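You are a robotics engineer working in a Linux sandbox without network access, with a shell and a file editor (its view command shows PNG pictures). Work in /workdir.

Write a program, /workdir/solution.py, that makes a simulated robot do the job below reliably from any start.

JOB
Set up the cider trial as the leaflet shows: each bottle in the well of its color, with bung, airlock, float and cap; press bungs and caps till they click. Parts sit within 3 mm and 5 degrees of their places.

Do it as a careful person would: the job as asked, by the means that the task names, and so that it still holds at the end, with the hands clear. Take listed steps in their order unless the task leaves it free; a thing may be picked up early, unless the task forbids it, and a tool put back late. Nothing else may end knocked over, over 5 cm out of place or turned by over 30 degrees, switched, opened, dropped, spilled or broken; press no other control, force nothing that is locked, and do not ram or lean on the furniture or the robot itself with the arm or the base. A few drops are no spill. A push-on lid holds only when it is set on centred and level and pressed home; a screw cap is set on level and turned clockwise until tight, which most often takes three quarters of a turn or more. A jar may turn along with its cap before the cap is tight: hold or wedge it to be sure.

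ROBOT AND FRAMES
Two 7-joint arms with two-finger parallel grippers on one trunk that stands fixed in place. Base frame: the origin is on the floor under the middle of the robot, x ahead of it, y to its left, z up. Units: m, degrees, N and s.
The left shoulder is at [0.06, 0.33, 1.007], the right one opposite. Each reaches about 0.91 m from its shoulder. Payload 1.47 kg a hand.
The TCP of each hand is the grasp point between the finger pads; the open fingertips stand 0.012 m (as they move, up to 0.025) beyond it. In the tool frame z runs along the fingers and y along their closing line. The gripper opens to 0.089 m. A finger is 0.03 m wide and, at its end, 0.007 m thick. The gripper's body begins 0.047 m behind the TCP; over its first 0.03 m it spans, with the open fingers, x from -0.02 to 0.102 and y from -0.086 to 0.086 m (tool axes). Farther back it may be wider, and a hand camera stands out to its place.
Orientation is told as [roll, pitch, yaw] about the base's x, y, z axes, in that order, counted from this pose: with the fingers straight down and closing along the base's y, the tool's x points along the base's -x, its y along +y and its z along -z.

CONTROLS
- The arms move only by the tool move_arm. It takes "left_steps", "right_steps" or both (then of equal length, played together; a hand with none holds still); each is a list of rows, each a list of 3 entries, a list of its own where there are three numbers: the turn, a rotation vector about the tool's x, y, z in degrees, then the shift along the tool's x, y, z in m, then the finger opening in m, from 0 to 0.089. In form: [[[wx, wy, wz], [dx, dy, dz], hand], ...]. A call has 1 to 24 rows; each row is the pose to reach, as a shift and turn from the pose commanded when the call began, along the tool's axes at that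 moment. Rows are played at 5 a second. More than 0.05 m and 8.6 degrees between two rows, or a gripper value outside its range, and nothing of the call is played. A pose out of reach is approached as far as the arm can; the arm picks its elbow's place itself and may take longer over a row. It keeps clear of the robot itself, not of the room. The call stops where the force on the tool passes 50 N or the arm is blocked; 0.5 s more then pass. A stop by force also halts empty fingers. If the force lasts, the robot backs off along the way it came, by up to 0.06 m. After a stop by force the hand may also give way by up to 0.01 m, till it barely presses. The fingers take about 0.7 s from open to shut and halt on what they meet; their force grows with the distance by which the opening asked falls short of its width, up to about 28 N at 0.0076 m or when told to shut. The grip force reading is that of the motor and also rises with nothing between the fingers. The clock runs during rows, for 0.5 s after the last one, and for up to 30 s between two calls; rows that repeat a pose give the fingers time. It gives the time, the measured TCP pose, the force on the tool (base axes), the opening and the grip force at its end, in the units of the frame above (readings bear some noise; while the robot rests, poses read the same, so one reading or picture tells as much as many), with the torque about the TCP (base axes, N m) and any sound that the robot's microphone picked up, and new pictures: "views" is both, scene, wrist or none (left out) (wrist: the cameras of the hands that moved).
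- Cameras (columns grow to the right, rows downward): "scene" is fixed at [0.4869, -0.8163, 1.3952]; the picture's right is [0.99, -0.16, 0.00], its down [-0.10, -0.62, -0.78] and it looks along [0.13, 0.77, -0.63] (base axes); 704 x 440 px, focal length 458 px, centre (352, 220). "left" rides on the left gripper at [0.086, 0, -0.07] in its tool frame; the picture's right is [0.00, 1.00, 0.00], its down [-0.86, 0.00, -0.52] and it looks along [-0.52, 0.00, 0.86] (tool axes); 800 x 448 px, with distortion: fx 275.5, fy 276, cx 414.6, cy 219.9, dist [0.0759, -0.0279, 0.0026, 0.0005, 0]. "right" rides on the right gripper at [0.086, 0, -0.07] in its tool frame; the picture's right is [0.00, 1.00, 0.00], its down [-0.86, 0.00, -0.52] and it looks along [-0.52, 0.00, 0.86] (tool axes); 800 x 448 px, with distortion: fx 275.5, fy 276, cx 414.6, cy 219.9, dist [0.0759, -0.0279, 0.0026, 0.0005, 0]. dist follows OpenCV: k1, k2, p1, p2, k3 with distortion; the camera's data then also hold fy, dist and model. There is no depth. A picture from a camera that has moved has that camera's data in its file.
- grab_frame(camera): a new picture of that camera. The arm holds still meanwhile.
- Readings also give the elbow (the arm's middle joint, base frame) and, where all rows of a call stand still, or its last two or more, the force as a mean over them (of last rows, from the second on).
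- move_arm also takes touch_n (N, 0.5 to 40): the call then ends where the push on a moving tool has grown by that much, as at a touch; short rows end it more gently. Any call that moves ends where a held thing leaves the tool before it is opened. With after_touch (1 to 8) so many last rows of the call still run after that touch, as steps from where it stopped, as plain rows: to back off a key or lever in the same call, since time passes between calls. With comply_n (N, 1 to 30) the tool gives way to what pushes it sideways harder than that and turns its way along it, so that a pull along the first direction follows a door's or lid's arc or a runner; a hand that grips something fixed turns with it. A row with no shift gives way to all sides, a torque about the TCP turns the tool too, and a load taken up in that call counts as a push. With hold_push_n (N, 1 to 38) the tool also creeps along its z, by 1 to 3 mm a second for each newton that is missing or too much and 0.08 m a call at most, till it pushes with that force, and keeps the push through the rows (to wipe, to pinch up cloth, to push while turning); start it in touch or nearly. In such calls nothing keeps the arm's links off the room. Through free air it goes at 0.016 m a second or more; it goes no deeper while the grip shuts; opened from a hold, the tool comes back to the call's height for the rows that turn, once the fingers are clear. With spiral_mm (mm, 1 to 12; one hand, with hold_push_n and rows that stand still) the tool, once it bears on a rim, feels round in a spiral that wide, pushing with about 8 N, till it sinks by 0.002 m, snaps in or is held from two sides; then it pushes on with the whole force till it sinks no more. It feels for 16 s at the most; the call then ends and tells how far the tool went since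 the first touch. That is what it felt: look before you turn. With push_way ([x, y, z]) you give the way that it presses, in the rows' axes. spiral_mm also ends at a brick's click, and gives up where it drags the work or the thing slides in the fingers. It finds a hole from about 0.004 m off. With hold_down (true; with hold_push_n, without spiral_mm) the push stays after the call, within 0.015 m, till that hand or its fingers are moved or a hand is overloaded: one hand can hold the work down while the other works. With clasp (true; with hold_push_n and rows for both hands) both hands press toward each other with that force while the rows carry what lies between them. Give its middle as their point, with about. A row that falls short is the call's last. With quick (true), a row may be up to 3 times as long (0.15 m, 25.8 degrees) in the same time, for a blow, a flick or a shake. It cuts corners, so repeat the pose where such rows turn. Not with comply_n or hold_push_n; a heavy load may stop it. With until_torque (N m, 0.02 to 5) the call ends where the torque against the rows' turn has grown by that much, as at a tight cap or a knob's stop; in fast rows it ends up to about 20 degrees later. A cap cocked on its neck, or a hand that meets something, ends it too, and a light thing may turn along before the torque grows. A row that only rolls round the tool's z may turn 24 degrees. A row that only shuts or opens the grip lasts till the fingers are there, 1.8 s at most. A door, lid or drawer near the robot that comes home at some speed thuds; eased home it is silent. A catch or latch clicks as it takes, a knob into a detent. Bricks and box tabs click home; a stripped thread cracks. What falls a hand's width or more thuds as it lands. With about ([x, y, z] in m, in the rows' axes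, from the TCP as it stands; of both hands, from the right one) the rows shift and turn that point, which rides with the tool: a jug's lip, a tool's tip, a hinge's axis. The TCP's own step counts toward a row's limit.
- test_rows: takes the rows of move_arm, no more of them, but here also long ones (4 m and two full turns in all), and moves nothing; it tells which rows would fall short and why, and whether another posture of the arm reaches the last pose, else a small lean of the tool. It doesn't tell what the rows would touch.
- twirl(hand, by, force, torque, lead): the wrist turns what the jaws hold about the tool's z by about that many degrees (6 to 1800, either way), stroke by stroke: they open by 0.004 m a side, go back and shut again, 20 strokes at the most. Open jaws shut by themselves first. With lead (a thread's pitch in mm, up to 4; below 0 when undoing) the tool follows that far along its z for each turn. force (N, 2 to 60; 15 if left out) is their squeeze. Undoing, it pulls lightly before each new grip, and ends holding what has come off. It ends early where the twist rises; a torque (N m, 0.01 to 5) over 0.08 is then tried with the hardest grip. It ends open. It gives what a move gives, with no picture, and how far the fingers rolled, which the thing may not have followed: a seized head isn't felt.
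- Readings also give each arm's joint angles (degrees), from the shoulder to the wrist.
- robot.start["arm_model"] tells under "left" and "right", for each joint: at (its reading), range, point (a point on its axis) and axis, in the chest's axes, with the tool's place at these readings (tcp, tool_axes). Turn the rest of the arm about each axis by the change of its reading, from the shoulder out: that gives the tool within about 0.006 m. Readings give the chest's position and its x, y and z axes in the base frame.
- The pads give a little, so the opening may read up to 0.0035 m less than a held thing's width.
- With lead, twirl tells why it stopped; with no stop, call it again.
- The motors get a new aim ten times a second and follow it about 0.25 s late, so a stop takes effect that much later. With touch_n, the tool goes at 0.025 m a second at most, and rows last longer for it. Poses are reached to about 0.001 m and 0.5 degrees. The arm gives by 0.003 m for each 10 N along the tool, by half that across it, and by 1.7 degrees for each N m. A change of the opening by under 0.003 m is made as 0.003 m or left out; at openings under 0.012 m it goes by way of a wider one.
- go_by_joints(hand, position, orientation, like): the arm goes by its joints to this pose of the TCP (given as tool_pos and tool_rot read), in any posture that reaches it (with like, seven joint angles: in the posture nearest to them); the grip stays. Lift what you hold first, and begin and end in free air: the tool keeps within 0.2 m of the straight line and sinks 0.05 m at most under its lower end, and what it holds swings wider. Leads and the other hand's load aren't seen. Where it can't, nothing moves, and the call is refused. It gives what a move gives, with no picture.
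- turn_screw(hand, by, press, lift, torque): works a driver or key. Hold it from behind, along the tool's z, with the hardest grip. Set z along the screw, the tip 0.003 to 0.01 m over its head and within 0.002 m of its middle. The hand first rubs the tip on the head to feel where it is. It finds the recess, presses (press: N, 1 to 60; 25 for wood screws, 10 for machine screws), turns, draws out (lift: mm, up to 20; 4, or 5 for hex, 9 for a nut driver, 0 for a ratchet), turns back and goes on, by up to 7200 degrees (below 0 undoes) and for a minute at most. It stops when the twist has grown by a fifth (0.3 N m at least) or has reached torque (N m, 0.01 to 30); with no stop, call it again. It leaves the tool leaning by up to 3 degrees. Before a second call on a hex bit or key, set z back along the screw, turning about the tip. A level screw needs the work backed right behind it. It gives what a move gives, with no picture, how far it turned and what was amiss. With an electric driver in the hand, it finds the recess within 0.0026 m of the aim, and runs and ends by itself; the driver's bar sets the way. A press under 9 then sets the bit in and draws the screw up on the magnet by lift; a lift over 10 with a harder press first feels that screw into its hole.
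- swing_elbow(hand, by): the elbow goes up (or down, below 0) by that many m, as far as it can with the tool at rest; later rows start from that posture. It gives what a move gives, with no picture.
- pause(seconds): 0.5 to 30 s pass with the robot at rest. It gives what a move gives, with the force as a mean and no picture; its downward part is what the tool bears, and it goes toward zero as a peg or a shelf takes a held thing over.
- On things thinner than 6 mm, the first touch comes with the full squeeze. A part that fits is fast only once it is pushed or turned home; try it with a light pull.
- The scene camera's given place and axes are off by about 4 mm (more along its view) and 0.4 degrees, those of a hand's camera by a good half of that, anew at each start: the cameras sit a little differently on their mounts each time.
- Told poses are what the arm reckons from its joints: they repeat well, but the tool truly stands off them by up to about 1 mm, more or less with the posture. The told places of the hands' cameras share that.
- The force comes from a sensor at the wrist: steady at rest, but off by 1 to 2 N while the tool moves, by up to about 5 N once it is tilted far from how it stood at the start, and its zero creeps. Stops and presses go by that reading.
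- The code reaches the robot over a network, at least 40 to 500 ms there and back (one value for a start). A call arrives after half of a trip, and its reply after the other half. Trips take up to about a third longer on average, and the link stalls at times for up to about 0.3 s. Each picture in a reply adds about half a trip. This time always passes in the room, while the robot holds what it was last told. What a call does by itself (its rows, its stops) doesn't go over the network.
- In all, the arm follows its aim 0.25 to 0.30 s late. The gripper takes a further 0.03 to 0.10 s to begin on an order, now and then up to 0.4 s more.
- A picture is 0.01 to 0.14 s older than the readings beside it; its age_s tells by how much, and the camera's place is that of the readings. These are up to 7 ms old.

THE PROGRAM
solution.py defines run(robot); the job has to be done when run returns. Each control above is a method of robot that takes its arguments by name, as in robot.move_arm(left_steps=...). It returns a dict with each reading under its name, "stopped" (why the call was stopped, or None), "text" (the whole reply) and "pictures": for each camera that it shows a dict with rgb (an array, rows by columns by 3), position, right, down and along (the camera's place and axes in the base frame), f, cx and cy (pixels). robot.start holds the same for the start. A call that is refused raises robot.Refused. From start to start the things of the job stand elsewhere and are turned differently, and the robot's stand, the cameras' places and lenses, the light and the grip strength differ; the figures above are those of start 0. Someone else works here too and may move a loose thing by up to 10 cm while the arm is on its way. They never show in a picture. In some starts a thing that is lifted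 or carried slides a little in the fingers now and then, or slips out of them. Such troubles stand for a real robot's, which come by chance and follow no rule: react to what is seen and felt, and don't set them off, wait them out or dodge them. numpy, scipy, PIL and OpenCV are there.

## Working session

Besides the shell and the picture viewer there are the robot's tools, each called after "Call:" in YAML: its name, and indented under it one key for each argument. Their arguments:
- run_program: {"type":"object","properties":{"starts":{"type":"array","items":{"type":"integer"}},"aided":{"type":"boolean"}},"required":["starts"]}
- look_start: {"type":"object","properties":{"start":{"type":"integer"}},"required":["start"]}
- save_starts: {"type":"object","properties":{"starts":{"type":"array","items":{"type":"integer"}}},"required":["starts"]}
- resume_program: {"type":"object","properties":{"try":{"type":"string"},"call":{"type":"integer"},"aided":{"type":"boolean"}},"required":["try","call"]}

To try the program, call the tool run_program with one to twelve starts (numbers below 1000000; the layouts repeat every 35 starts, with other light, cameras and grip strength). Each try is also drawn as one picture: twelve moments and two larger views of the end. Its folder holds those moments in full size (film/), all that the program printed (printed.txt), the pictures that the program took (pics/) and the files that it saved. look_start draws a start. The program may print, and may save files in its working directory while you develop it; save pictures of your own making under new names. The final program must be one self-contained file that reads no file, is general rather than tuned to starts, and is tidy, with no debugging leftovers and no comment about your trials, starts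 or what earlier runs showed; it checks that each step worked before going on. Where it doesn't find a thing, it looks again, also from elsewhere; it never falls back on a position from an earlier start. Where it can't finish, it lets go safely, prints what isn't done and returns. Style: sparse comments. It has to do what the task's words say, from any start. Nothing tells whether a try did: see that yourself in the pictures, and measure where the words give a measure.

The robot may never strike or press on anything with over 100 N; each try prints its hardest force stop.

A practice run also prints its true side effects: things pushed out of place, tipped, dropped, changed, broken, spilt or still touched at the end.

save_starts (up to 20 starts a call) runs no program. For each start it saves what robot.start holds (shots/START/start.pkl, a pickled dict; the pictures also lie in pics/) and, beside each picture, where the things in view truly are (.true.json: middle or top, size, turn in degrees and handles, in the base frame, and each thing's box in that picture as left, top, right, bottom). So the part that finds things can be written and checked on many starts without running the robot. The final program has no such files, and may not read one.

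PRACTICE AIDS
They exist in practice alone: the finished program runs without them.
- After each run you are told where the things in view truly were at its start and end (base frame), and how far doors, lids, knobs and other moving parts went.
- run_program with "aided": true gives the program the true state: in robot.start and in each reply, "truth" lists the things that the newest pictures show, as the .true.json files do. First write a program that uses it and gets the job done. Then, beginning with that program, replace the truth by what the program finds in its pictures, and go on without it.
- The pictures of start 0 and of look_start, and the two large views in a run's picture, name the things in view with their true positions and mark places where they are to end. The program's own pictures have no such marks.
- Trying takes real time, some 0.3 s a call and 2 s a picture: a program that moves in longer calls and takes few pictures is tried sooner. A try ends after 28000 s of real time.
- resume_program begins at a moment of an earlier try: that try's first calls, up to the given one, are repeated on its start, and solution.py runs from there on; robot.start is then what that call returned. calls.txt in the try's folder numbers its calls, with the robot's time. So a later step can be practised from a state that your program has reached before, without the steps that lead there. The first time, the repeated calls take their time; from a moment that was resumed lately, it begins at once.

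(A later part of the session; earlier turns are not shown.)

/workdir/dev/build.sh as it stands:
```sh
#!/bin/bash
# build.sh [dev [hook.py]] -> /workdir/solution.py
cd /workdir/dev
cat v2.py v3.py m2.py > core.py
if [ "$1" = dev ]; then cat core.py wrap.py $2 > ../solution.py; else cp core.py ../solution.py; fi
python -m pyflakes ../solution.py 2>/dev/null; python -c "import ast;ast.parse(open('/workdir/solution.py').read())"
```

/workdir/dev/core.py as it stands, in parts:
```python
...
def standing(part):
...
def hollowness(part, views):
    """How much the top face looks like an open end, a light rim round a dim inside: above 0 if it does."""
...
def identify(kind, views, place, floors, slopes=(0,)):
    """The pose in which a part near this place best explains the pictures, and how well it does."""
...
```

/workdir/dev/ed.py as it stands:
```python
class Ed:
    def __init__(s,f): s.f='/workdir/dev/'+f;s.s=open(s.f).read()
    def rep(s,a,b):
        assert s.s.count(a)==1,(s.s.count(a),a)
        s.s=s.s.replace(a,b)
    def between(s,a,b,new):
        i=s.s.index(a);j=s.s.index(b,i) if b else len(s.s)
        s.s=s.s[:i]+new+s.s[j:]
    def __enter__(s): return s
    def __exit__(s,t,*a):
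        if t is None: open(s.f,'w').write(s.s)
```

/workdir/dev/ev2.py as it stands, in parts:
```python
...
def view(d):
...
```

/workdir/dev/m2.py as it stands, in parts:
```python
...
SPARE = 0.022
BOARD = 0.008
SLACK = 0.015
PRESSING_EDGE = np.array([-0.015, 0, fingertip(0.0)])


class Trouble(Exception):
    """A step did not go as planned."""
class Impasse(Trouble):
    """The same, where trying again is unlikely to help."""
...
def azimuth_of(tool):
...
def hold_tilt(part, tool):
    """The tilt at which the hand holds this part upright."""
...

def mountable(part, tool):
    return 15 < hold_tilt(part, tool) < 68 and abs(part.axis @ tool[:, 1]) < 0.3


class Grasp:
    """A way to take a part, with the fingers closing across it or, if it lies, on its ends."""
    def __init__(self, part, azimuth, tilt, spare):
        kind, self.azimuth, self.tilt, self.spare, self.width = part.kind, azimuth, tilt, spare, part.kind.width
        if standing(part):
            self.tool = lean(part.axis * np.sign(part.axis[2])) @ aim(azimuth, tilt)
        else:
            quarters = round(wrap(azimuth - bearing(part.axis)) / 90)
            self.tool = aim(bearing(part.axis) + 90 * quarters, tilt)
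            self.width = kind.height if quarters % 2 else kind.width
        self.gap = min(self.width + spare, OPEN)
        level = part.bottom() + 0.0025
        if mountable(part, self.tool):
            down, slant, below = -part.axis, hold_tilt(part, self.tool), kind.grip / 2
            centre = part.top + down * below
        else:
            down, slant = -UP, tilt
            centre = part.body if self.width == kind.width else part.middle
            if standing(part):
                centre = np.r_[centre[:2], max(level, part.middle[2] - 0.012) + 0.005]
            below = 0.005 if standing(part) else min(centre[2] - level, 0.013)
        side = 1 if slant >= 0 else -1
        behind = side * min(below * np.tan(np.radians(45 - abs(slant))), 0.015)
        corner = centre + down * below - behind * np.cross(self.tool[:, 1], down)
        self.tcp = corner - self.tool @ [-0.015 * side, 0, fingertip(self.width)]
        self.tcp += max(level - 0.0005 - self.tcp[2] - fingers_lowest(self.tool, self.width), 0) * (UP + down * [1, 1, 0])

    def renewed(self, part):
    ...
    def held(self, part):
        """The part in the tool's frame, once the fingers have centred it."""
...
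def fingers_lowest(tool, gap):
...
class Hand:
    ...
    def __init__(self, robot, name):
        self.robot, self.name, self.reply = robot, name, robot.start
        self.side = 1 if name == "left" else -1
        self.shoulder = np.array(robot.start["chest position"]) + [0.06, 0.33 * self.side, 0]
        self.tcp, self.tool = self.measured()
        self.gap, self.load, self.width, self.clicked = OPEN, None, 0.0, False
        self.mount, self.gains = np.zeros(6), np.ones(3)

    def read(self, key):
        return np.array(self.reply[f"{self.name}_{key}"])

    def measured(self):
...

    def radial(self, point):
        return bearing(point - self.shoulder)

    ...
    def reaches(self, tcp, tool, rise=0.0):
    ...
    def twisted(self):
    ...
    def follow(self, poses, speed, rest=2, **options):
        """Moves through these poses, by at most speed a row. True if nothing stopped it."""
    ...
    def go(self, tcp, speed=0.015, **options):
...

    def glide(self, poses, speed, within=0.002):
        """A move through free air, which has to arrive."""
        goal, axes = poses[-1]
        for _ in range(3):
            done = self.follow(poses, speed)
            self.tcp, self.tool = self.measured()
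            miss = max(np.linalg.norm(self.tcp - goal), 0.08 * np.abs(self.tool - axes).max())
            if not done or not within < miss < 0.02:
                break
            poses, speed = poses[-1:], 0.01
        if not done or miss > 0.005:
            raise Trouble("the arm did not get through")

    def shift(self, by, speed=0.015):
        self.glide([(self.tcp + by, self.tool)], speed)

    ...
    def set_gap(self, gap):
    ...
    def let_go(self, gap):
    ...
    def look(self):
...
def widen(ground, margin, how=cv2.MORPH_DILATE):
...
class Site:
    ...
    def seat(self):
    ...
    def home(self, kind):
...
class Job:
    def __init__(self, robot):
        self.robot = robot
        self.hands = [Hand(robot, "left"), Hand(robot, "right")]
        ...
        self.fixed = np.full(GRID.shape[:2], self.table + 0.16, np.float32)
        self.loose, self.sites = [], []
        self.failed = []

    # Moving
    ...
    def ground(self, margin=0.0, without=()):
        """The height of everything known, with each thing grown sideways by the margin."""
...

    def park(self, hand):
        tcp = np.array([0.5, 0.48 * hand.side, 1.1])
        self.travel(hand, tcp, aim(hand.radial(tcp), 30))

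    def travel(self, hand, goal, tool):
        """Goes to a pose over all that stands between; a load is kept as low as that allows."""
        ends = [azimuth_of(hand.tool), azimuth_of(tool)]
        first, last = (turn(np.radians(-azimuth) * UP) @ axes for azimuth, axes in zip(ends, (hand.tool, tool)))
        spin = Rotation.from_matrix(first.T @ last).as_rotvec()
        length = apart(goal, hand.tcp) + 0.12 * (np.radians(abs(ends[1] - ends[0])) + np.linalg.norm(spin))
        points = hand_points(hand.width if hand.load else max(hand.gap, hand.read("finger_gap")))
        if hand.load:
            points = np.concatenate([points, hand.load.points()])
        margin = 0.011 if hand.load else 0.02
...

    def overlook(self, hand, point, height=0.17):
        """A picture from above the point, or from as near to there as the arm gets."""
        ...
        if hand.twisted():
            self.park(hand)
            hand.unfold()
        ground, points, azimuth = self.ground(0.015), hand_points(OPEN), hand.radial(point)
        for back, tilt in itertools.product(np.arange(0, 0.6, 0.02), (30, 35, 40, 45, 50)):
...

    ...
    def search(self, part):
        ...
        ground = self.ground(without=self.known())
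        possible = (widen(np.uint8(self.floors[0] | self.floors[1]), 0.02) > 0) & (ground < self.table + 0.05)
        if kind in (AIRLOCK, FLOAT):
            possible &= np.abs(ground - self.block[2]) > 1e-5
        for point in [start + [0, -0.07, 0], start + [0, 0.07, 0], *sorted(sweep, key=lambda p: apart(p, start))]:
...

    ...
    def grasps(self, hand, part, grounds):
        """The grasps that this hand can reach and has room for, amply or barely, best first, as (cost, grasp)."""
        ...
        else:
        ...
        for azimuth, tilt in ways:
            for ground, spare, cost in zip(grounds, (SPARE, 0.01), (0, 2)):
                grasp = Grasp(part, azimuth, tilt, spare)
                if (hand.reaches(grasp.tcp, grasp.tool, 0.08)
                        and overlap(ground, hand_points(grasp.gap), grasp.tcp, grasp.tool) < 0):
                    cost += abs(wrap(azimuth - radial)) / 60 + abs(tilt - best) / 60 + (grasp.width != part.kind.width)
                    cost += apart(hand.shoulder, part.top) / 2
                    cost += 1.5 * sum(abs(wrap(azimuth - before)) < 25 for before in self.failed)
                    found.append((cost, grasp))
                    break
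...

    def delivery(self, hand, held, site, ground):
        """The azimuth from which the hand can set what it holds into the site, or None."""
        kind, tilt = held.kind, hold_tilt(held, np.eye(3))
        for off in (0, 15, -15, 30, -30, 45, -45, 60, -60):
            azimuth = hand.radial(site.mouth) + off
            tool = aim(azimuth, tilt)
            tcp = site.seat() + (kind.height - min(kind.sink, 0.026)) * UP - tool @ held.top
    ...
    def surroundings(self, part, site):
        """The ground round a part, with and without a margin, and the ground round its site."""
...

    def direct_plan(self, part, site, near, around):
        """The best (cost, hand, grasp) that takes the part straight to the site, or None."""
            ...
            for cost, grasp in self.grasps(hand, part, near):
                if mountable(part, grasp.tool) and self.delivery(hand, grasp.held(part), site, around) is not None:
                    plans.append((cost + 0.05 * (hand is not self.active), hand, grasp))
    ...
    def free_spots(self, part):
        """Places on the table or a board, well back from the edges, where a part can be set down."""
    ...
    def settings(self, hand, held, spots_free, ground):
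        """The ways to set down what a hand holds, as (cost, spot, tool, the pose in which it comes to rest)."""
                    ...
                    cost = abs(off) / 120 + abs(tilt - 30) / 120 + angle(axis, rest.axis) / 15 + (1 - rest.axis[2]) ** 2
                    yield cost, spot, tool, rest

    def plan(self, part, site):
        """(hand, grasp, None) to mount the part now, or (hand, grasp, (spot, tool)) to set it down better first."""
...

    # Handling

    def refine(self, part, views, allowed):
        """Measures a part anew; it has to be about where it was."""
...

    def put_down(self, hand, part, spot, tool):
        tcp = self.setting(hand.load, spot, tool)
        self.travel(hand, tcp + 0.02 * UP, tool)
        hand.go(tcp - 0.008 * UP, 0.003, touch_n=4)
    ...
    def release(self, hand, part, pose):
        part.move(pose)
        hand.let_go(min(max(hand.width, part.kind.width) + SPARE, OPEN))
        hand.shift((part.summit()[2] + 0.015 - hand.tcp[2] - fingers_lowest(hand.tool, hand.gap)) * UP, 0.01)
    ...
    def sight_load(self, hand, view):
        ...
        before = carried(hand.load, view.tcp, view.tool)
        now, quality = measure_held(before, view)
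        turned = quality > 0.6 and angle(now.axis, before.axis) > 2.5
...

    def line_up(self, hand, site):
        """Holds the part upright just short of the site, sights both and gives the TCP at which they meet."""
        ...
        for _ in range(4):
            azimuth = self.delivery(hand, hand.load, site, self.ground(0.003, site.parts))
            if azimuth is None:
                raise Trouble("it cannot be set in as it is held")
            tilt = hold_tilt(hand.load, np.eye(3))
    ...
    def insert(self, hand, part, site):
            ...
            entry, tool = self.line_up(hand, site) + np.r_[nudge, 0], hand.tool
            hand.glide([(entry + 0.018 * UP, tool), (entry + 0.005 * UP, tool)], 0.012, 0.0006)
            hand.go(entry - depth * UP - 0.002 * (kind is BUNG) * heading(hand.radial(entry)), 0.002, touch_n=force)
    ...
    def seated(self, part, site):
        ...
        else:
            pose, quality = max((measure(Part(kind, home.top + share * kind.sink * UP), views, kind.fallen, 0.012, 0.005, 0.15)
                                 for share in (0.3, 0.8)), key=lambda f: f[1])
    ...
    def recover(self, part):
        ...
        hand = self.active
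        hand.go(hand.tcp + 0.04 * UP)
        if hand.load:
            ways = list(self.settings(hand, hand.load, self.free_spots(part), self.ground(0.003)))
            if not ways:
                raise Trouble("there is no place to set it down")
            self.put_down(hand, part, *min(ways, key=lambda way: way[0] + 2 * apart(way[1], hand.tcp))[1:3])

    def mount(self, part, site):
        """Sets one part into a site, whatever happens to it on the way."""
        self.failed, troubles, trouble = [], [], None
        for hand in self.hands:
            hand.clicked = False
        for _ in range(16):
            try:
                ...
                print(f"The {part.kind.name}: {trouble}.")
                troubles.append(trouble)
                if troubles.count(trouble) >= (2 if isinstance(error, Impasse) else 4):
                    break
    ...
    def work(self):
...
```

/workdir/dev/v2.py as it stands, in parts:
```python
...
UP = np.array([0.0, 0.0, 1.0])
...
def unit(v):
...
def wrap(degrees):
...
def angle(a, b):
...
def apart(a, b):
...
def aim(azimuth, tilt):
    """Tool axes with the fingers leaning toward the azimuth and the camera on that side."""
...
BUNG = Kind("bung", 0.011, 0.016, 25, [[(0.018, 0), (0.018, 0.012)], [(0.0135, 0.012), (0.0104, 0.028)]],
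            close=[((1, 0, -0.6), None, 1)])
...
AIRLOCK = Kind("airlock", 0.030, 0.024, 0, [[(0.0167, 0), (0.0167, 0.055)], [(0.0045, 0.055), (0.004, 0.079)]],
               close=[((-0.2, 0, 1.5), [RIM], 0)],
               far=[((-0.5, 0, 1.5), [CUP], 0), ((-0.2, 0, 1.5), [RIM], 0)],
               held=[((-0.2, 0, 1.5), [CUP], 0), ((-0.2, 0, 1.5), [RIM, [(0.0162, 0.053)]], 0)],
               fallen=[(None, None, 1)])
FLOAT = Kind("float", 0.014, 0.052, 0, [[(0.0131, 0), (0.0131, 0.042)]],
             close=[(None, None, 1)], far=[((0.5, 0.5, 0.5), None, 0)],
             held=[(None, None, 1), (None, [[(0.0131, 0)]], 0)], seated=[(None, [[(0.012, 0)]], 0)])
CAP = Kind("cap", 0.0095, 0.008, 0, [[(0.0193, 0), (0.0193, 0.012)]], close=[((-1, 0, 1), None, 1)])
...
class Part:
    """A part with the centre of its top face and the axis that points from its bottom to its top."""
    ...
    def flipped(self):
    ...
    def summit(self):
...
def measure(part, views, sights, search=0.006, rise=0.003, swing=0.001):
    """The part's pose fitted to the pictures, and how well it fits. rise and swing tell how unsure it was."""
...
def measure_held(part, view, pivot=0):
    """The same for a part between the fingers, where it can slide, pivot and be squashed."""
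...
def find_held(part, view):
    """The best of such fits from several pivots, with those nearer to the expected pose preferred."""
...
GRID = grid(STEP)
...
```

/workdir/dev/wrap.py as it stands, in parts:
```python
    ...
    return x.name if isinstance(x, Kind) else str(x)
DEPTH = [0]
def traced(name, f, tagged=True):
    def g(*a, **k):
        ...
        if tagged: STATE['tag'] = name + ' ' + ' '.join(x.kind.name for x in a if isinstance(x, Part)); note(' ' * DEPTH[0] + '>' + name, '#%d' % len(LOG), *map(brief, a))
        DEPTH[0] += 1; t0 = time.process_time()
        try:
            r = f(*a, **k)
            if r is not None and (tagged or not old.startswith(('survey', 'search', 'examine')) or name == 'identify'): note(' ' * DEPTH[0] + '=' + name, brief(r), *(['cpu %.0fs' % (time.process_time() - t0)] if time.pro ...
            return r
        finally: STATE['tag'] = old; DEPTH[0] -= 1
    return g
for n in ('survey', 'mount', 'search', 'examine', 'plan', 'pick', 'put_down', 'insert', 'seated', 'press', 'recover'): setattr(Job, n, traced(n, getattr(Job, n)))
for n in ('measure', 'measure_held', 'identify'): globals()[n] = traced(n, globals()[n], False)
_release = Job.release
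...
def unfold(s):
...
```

```bash
cd /workdir/dev; python - <<'E'
from ed import Ed
with Ed('m2.py') as e:
    e.rep('''SLACK = 0.015
''','''SLACK = 0.015
GENTLE, STEEP = 52, 68
''')
    e.rep('''def mountable(part, tool):
    return 15 < hold_tilt(part, tool) < 68 and''','''def mountable(part, tool, steepest=STEEP):
    return 15 < hold_tilt(part, tool) < steepest and''')
    e.rep("below = 0.005 if standing(part) else min(centre[2] - level, 0.013)","below = 0.005 if standing(part) else min(centre[2] - level, 0.013, 0.6 * spare)")
    e.rep('''        self.mount, self.gains = np.zeros(6), np.ones(3)

''','''        self.mount, self.gains = np.zeros(6), np.ones(3)
        self.failed = []

''')
    e.rep('''    def radial(self, point):
''','''    def sync(self):
        self.tcp, self.tool = self.measured()

    def shuns(self, azimuth):
        """How often a move from about this side has failed with the part in work."""
        return sum(abs(wrap(azimuth - before)) < 25 for before in self.failed)

    def radial(self, point):
''')
    e.rep('''                break
        self.tcp, self.tool = self.measured()
''','''                break
        self.sync()
''')
    e.between("    def glide(self","    def shift(self",'''    def glide(self, poses, speed, within=0.002, **options):
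        """A move through free air, which has to arrive."""
        goal, axes = poses[-1]
        for _ in range(3):
            done = self.follow(poses, speed, **options)
            self.sync()
            miss = max(np.linalg.norm(self.tcp - goal), 0.08 * np.abs(self.tool - axes).max())
            if not done or not within < miss < 0.02:
                break
            poses, speed = poses[-1:], 0.01
        if not done or miss > 0.005:
            self.failed.append(azimuth_of(axes))
            raise Trouble("the arm did not get through")

''')
    e.rep('''        self.loose, self.sites = [], []
        self.failed = []
''','''        self.loose, self.sites = [], []
''')
    e.between("    def park(self","    def travel(self",'''    def park(self, hand):
        """Takes the hand up and aside, where a twisted arm has room to unfold."""
        tcp = np.array([0.5, 0.48 * hand.side, 1.1])
        try:
            self.travel(hand, tcp, aim(hand.radial(tcp), 30))
        except Trouble:
            if hand.tcp[2] < 1.02:
                raise
            return hand.unfold()
        if hand.twisted():
            hand.unfold()

''')
    e.rep('''            self.park(hand)
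            hand.unfold()
        ground''','''            self.park(hand)
        ground''')
    e.rep('''        possible = (widen(np.uint8(self.floors[0] | self.floors[1]), 0.02) > 0) & (ground < self.table + 0.05)
''','''        possible = (widen(np.uint8(self.floors[0] | self.floors[1]), 0.02) > 0) & (ground < self.table + 0.05)
        possible &= np.min([apart(GRID, hand.shoulder) for hand in self.hands], axis=0) < 0.83
''')
    e.rep('''            for ground, spare, cost in zip(grounds, (SPARE, 0.01), (0, 2)):
                grasp = Grasp(part, azimuth, tilt, spare)
                if (hand.reaches(grasp.tcp, grasp.tool, 0.08)''','''            for ground, spare, rise, cost in zip(grounds, (SPARE, 0.01), (0.08, 0.04), (0, 2)):
                grasp = Grasp(part, azimuth, tilt, spare)
                if (hand.reaches(grasp.tcp, grasp.tool, rise)''')
    e.rep('''                    cost += apart(hand.shoulder, part.top) / 2
                    cost += 1.5 * sum(abs(wrap(azimuth - before)) < 25 for before in self.failed)
''','''                    cost += apart(hand.shoulder, part.top) / 2 + 1.5 * hand.shuns(azimuth)
''')
    e.rep('''        for off in (0, 15, -15, 30, -30, 45, -45, 60, -60):
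            azimuth = hand.radial(site.mouth) + off
''','''        for azimuth in sorted(hand.radial(site.mouth) + np.array([0, 15, -15, 30, -30, 45, -45, 60, -60]), key=hand.shuns):
''')
    e.rep('''    def direct_plan(self, part, site, near, around):''','''    def direct_plan(self, part, site, near, around, steepest=GENTLE):''')
    e.rep('''                if mountable(part, grasp.tool) and self.delivery(hand, grasp.held(part), site, around) is not None:''',
'''                if (mountable(part, grasp.tool, steepest)
                        and self.delivery(hand, grasp.held(part), site, around) is not None):''')
    e.rep('''                    yield cost, spot, tool, rest
''','''                    yield cost + 1.5 * hand.shuns(azimuth_of(tool)), spot, tool, rest
''')
    e.between("    def plan(self","    # Handling",'''    def detours(self, part, near):
        """The ways to take a part and set it down otherwise, best first, as (cost, its new pose, the move)."""
        best, spots_free = {}, self.free_spots(part)
        for hand in self.hands:
            for cost, grasp in self.grasps(hand, part, near)[:4]:
                for more, spot, tool, rest in self.settings(hand, grasp.held(part), spots_free, near[0]):
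                    key, total = (*spot, *rest.axis.round(1)), cost + more + 2 * apart(spot, part.body)
                    changed = apart(spot, part.body) > 0.05 or angle(rest.axis, part.axis) > 30
                    if changed and total < best.get(key, [np.inf])[0]:
                        best[key] = (total, rest, (hand, grasp, (spot, tool)))
        return sorted(best.values(), key=lambda option: option[0])

    def plan(self, part, site):
        """(hand, grasp, None) to mount the part now, or (hand, grasp, (spot, tool)) to set it down better first."""
        near, around = self.surroundings(part, site)
        options = []
        for steepest in (STEEP,) if part.kind is AIRLOCK else (GENTLE, STEEP):
            direct = self.direct_plan(part, site, near, around, steepest)
            if direct:
                return direct[1], direct[2], None
            options = options or self.detours(part, near)
            for cost, rest, move in options:
                if cost < options[0][0] + 2.5 and self.direct_plan(rest, site, near[:1], around, steepest):
                    return move
        if not options:
            raise Impasse("no hand can get at it")
        return options[0][2]

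''')
    e.between("    def refine(self","    def put_down(self",'''    def refine(self, part, views, allowed, axis):
        """Measures a part anew. False if it has moved by more than allowed or points away from this axis."""
        upright = part.axis[2] > 0.995
        sights, swing = (part.kind.close, 0.001) if upright else (part.kind.fallen, 0.03 if standing(part) else 0.15)
        pose, quality = measure(part, views[-1:], sights, 0.012, 0.001, swing)
        if quality < 0.5:
            raise Trouble("it is not where it was")
        if part.kind in (FLOAT, CAP) and hollowness(pose, views[-1:]) > 0:
            part.move(pose.flipped())
            return False
        moved = np.linalg.norm(np.cross(pose.middle - part.middle, unit(part.middle - views[-1].eye))) > allowed
        part.move(pose if moved else measure(pose, views, sights, 0, 0.003, swing)[0])
        return not moved and angle(part.axis, axis) < 8

    def pick(self, hand, part, grasp):
        """Takes the part. False if it turned out to lie a little otherwise."""
        views, axis = [self.overlook(hand, part.summit())], part.axis
        if not self.refine(part, views, 0.009, axis):
            return False
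        grasp = grasp.renewed(part)
        above = part.summit()[2] + 0.01 - grasp.tcp[2] - fingers_lowest(grasp.tool, grasp.width)
        hand.gap = grasp.gap
        self.travel(hand, grasp.tcp + above * UP, grasp.tool)
        for rest in (above, 0):
            views.append(hand.look())
            if not self.refine(part, views, 0.004, axis):
                return False
            grasp = grasp.renewed(part)
            path = [(grasp.tcp + above * UP, grasp.tool), (grasp.tcp, grasp.tool)]
            if rest and not hand.follow(path, 0.006, touch_n=8):
                hand.failed.append(grasp.azimuth)
                raise Trouble("a finger met something")
        grasp.tcp, grasp.tool = views[-1].tcp, views[-1].tool
        hand.set_gap(0.0)
        hand.width = float(hand.read("finger_gap"))
        if not -(0.01 if part.kind is BUNG else 0.004) < hand.width - grasp.width < 0.004:
            hand.failed.append(grasp.azimuth)
            hand.let_go(grasp.gap)
            raise Trouble("the fingers did not close on it")
        hand.load = grasp.held(part)
        self.loose.remove(part)
        return True

''')
    e.rep("self.travel(hand, tcp + 0.02 * UP, tool)","self.travel(hand, tcp + 0.025 * UP, tool)")
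    e.between("        now, quality = measure_held(before, view)","    def line_up(self",'''        now, quality = find_held(before, view)
        if quality < 0.56:
            raise Trouble("it has shifted in the fingers")
        turned = angle(now.axis, before.axis) > (4.5 if now.kind is CAP else 2.5)
        axis = now.axis if turned else before.axis
        hand.load = Part(now.kind, (now.top - view.tcp) @ view.tool, unit(axis @ view.tool * [1, 0, 1]))
        return not turned

''')
    e.rep('''            azimuth = self.delivery(hand, hand.load, site, self.ground(0.003, site.parts))
            if azimuth is None:
''','''            azimuth = self.delivery(hand, hand.load, site, self.ground(0.003, site.parts))
            if azimuth is None or not mountable(hand.load, np.eye(3), STEEP + 6):
''')
    e.rep("(entry + 0.005 * UP, tool)], 0.012, 0.0006)","(entry + 0.005 * UP, tool)], 0.012, 0.0006, touch_n=10)")
    e.between("            pose, quality = max((measure(Part(kind, home.top + share","            part.move(pose)\n        self.loose.append(part)",'''            pose, score = identify(kind, views, home.top, site.seat()[2] - np.array([0.024, 0.013, 0.003]), range(-75, 76, 25))
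            if score < 0.8:
                return False
''')
    e.rep('''        hand.go(hand.tcp + 0.04 * UP)
        if hand.load:''','''        hand.go(hand.tcp + 0.04 * UP)
        hand.sync()
        if hand.load:''')
    e.rep('''            self.put_down(hand, part, *min(ways, key=lambda way: way[0] + 2 * apart(way[1], hand.tcp))[1:3])
''','''            _, spot, tool, _ = min(ways, key=lambda way: way[0] + 2 * apart(way[1], hand.tcp)
                                   + abs(azimuth_of(way[2]) - azimuth_of(hand.tool)) / 120)
            self.put_down(hand, part, spot, tool)
''')
    e.rep('''        self.failed, troubles, trouble = [], [], None
        for hand in self.hands:
            hand.clicked = False
''','''        troubles, trouble = [], None
        for hand in self.hands:
            hand.clicked, hand.failed = False, []
''')
with Ed('wrap.py') as e:
    e.rep("for n in ('measure', 'measure_held', 'identify')","for n in ('measure', 'find_held', 'identify')")
    e.rep("(tagged or not old.startswith(('survey', 'search', 'examine')) or name == 'identify')","(tagged or not (old.startswith(('survey', 'search', 'examine')) or QUIET[0] and name == 'measure') or name == 'identify')")
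    e.rep("DEPTH = [0]","DEPTH = [0]; QUIET = [0]")
    e.rep("        DEPTH[0] += 1; t0","        QUIET[0] += name == 'identify'; DEPTH[0] += 1; t0")
    e.rep("finally: STATE['tag'] = old; DEPTH[0] -= 1","finally: STATE['tag'] = old; DEPTH[0] -= 1; QUIET[0] -= name == 'identify'")
E
./build.sh dev; grep -n "self.failed\|measure_held" m2.py; cat t25.py
```

```text
103:        self.failed = []
116:        return sum(abs(wrap(azimuth - before)) < 25 for before in self.failed)
190:            self.failed.append(azimuth_of(axes))
from t18 import *
import sys,time,collections
from multiprocessing import Pool
def trial(a):
    r,lv,k=a;rng=np.random.default_rng(k*7+lv);J=fresh(r,lv);kind=KINDS[lv];site=J.sites[rng.integers(3)]
    part=[p for p in J.loose if p.kind is kind][rng.integers(3)];J.loose.remove(part);g=J.ground()
    while 1:
        place=part.top+rng.uniform(0,.9)*(site.mouth-part.top)+rng.normal(0,.04,3);floor=g[cells(place)]
        mode=rng.choice({1:'LLLI',2:'L',3:'LLLI',4:'IIUL'}[lv].replace('',' ').split());ax={'L':heading(rng.uniform(0,360)),'I':-UP,'U':UP}[mode]
        p=resting(kind,place,ax,floor);P=p.points()
        if floor<J.table+.01 and place[0]>.53 and (g[cells(P)]-P[:,2]).max()<.0005: break
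    part.move(p);J.loose.append(part);t0=time.time();log=[]
    for n in range(5):
        try: h,gr,stop=J.plan(part,site)
        except Trouble: return kind.name,mode,'nohand%d'%n,time.time()-t0,r[-7:],p.middle,p.axis,log
        log.append('%s%d'%(h.name[0],gr.tilt))
        if not stop: return kind.name,mode,n,time.time()-t0,r[-7:],p.middle,p.axis,log
        ax=stop[1]@gr.held(part).axis;part.move(resting(kind,stop[0],ax,stop[0][2]));log.append('%s%.0f'%(stop[0][:2],angle(ax,UP)))
    return kind.name,mode,'loop',time.time()-t0,r[-7:],p.middle,p.axis,log
if __name__=='__main__':
    RR=runs('023*')+runs('022*')
    for r in RR: fresh(r,0)
    jobs=[(RR[k%len(RR)],lv,k) for lv in(1,2,3,4) for k in range(int(sys.argv[1]))]
    with Pool(2) as P: out=P.map(trial,jobs,1)
    C=collections.defaultdict(collections.Counter)
    for o in out: C[o[0],str(o[1])][o[2]]+=1
    for k,c in C.items(): print(k,dict(c))
    print('max time',max(o[3] for o in out))
    for o in [o for o in out if isinstance(o[2],str)][:14]: print(*o[:3],*o[4:7],*o[7])
```

```bash
cd /workdir/dev; python - <<'E'
from ed import Ed
with Ed('m2.py') as e:
    e.rep('''        if quality < 0.56:
            raise Trouble("it has shifted in the fingers")
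''','''        if quality < 0.56:
            if SHIFTED in self.troubles:
                return True
            raise Trouble(SHIFTED)
''')
    e.rep('''GENTLE, STEEP = 52, 68
''','''GENTLE, STEEP = 52, 68
SHIFTED = "it has shifted in the fingers"
''')
    e.rep("        troubles, trouble = [], None\n","        self.troubles, trouble = [], None\n")
    e.rep('''                troubles.append(trouble)
                if troubles.count(trouble)''','''                self.troubles.append(trouble)
                if self.troubles.count(trouble)''')
    e.rep("        self.loose, self.sites = [], []\n","        self.loose, self.sites, self.troubles = [], [], []\n")
E
./build.sh dev; time python t25.py 40
```

```text
('bung', 'L') {1: 21, 0: 8, 'nohand0': 1}
('bung', 'I') {1: 10}
('airlock', 'L') {1: 32, 'nohand0': 5, 0: 3}
('float', 'L') {1: 20, 'nohand0': 3, 2: 3, 0: 1}
('float', 'I') {2: 12, 1: 1}
('cap', 'I') {'nohand0': 4, 2: 15, 1: 4}
('cap', 'U') {0: 9, 'nohand0': 1}
('cap', 'L') {1: 4, 2: 2, 0: 1}
max time 15.157641887664795
bung L nohand0 _start9 [0.776 0.163 0.755] [ 0.004 -0.906  0.423]
airlock L nohand0 _start6 [ 0.64  -0.18   0.758] [0.633 0.774 0.   ]
airlock L nohand0 _start1 [ 0.761 -0.225  0.758] [0.567 0.824 0.   ]
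airlock L nohand0 start22 [ 0.751 -0.222  0.756] [0.318 0.948 0.   ]
airlock L nohand0 _start3 [ 0.76  -0.2    0.757] [0.932 0.362 0.   ]
airlock L nohand0 start15 [ 0.816 -0.252  0.757] [-0.783  0.622  0.   ]
float L nohand0 _start1 [ 0.803 -0.034  0.754] [-0.27  -0.963  0.   ]
float L nohand0 _start7 [ 0.635 -0.208  0.751] [ 0.569 -0.822  0.   ]
float L nohand0 _start2 [ 0.818 -0.141  0.752] [-0.903 -0.43   0.   ]
cap I nohand0 start11 [ 0.787 -0.154  0.747] [-0. -0. -1.]
cap I nohand0 start13 [ 0.801 -0.117  0.746] [-0. -0. -1.]
cap I nohand0 _start2 [ 0.71  -0.156  0.745] [-0. -0. -1.]
cap U nohand0 _start1 [ 0.775 -0.238  0.747] [0. 0. 1.]
cap I nohand0 start11 [ 0.84  -0.065  0.747] [-0. -0. -1.]
real	4m53.681s
user	9m19.760s
sys	0m3.366s
```

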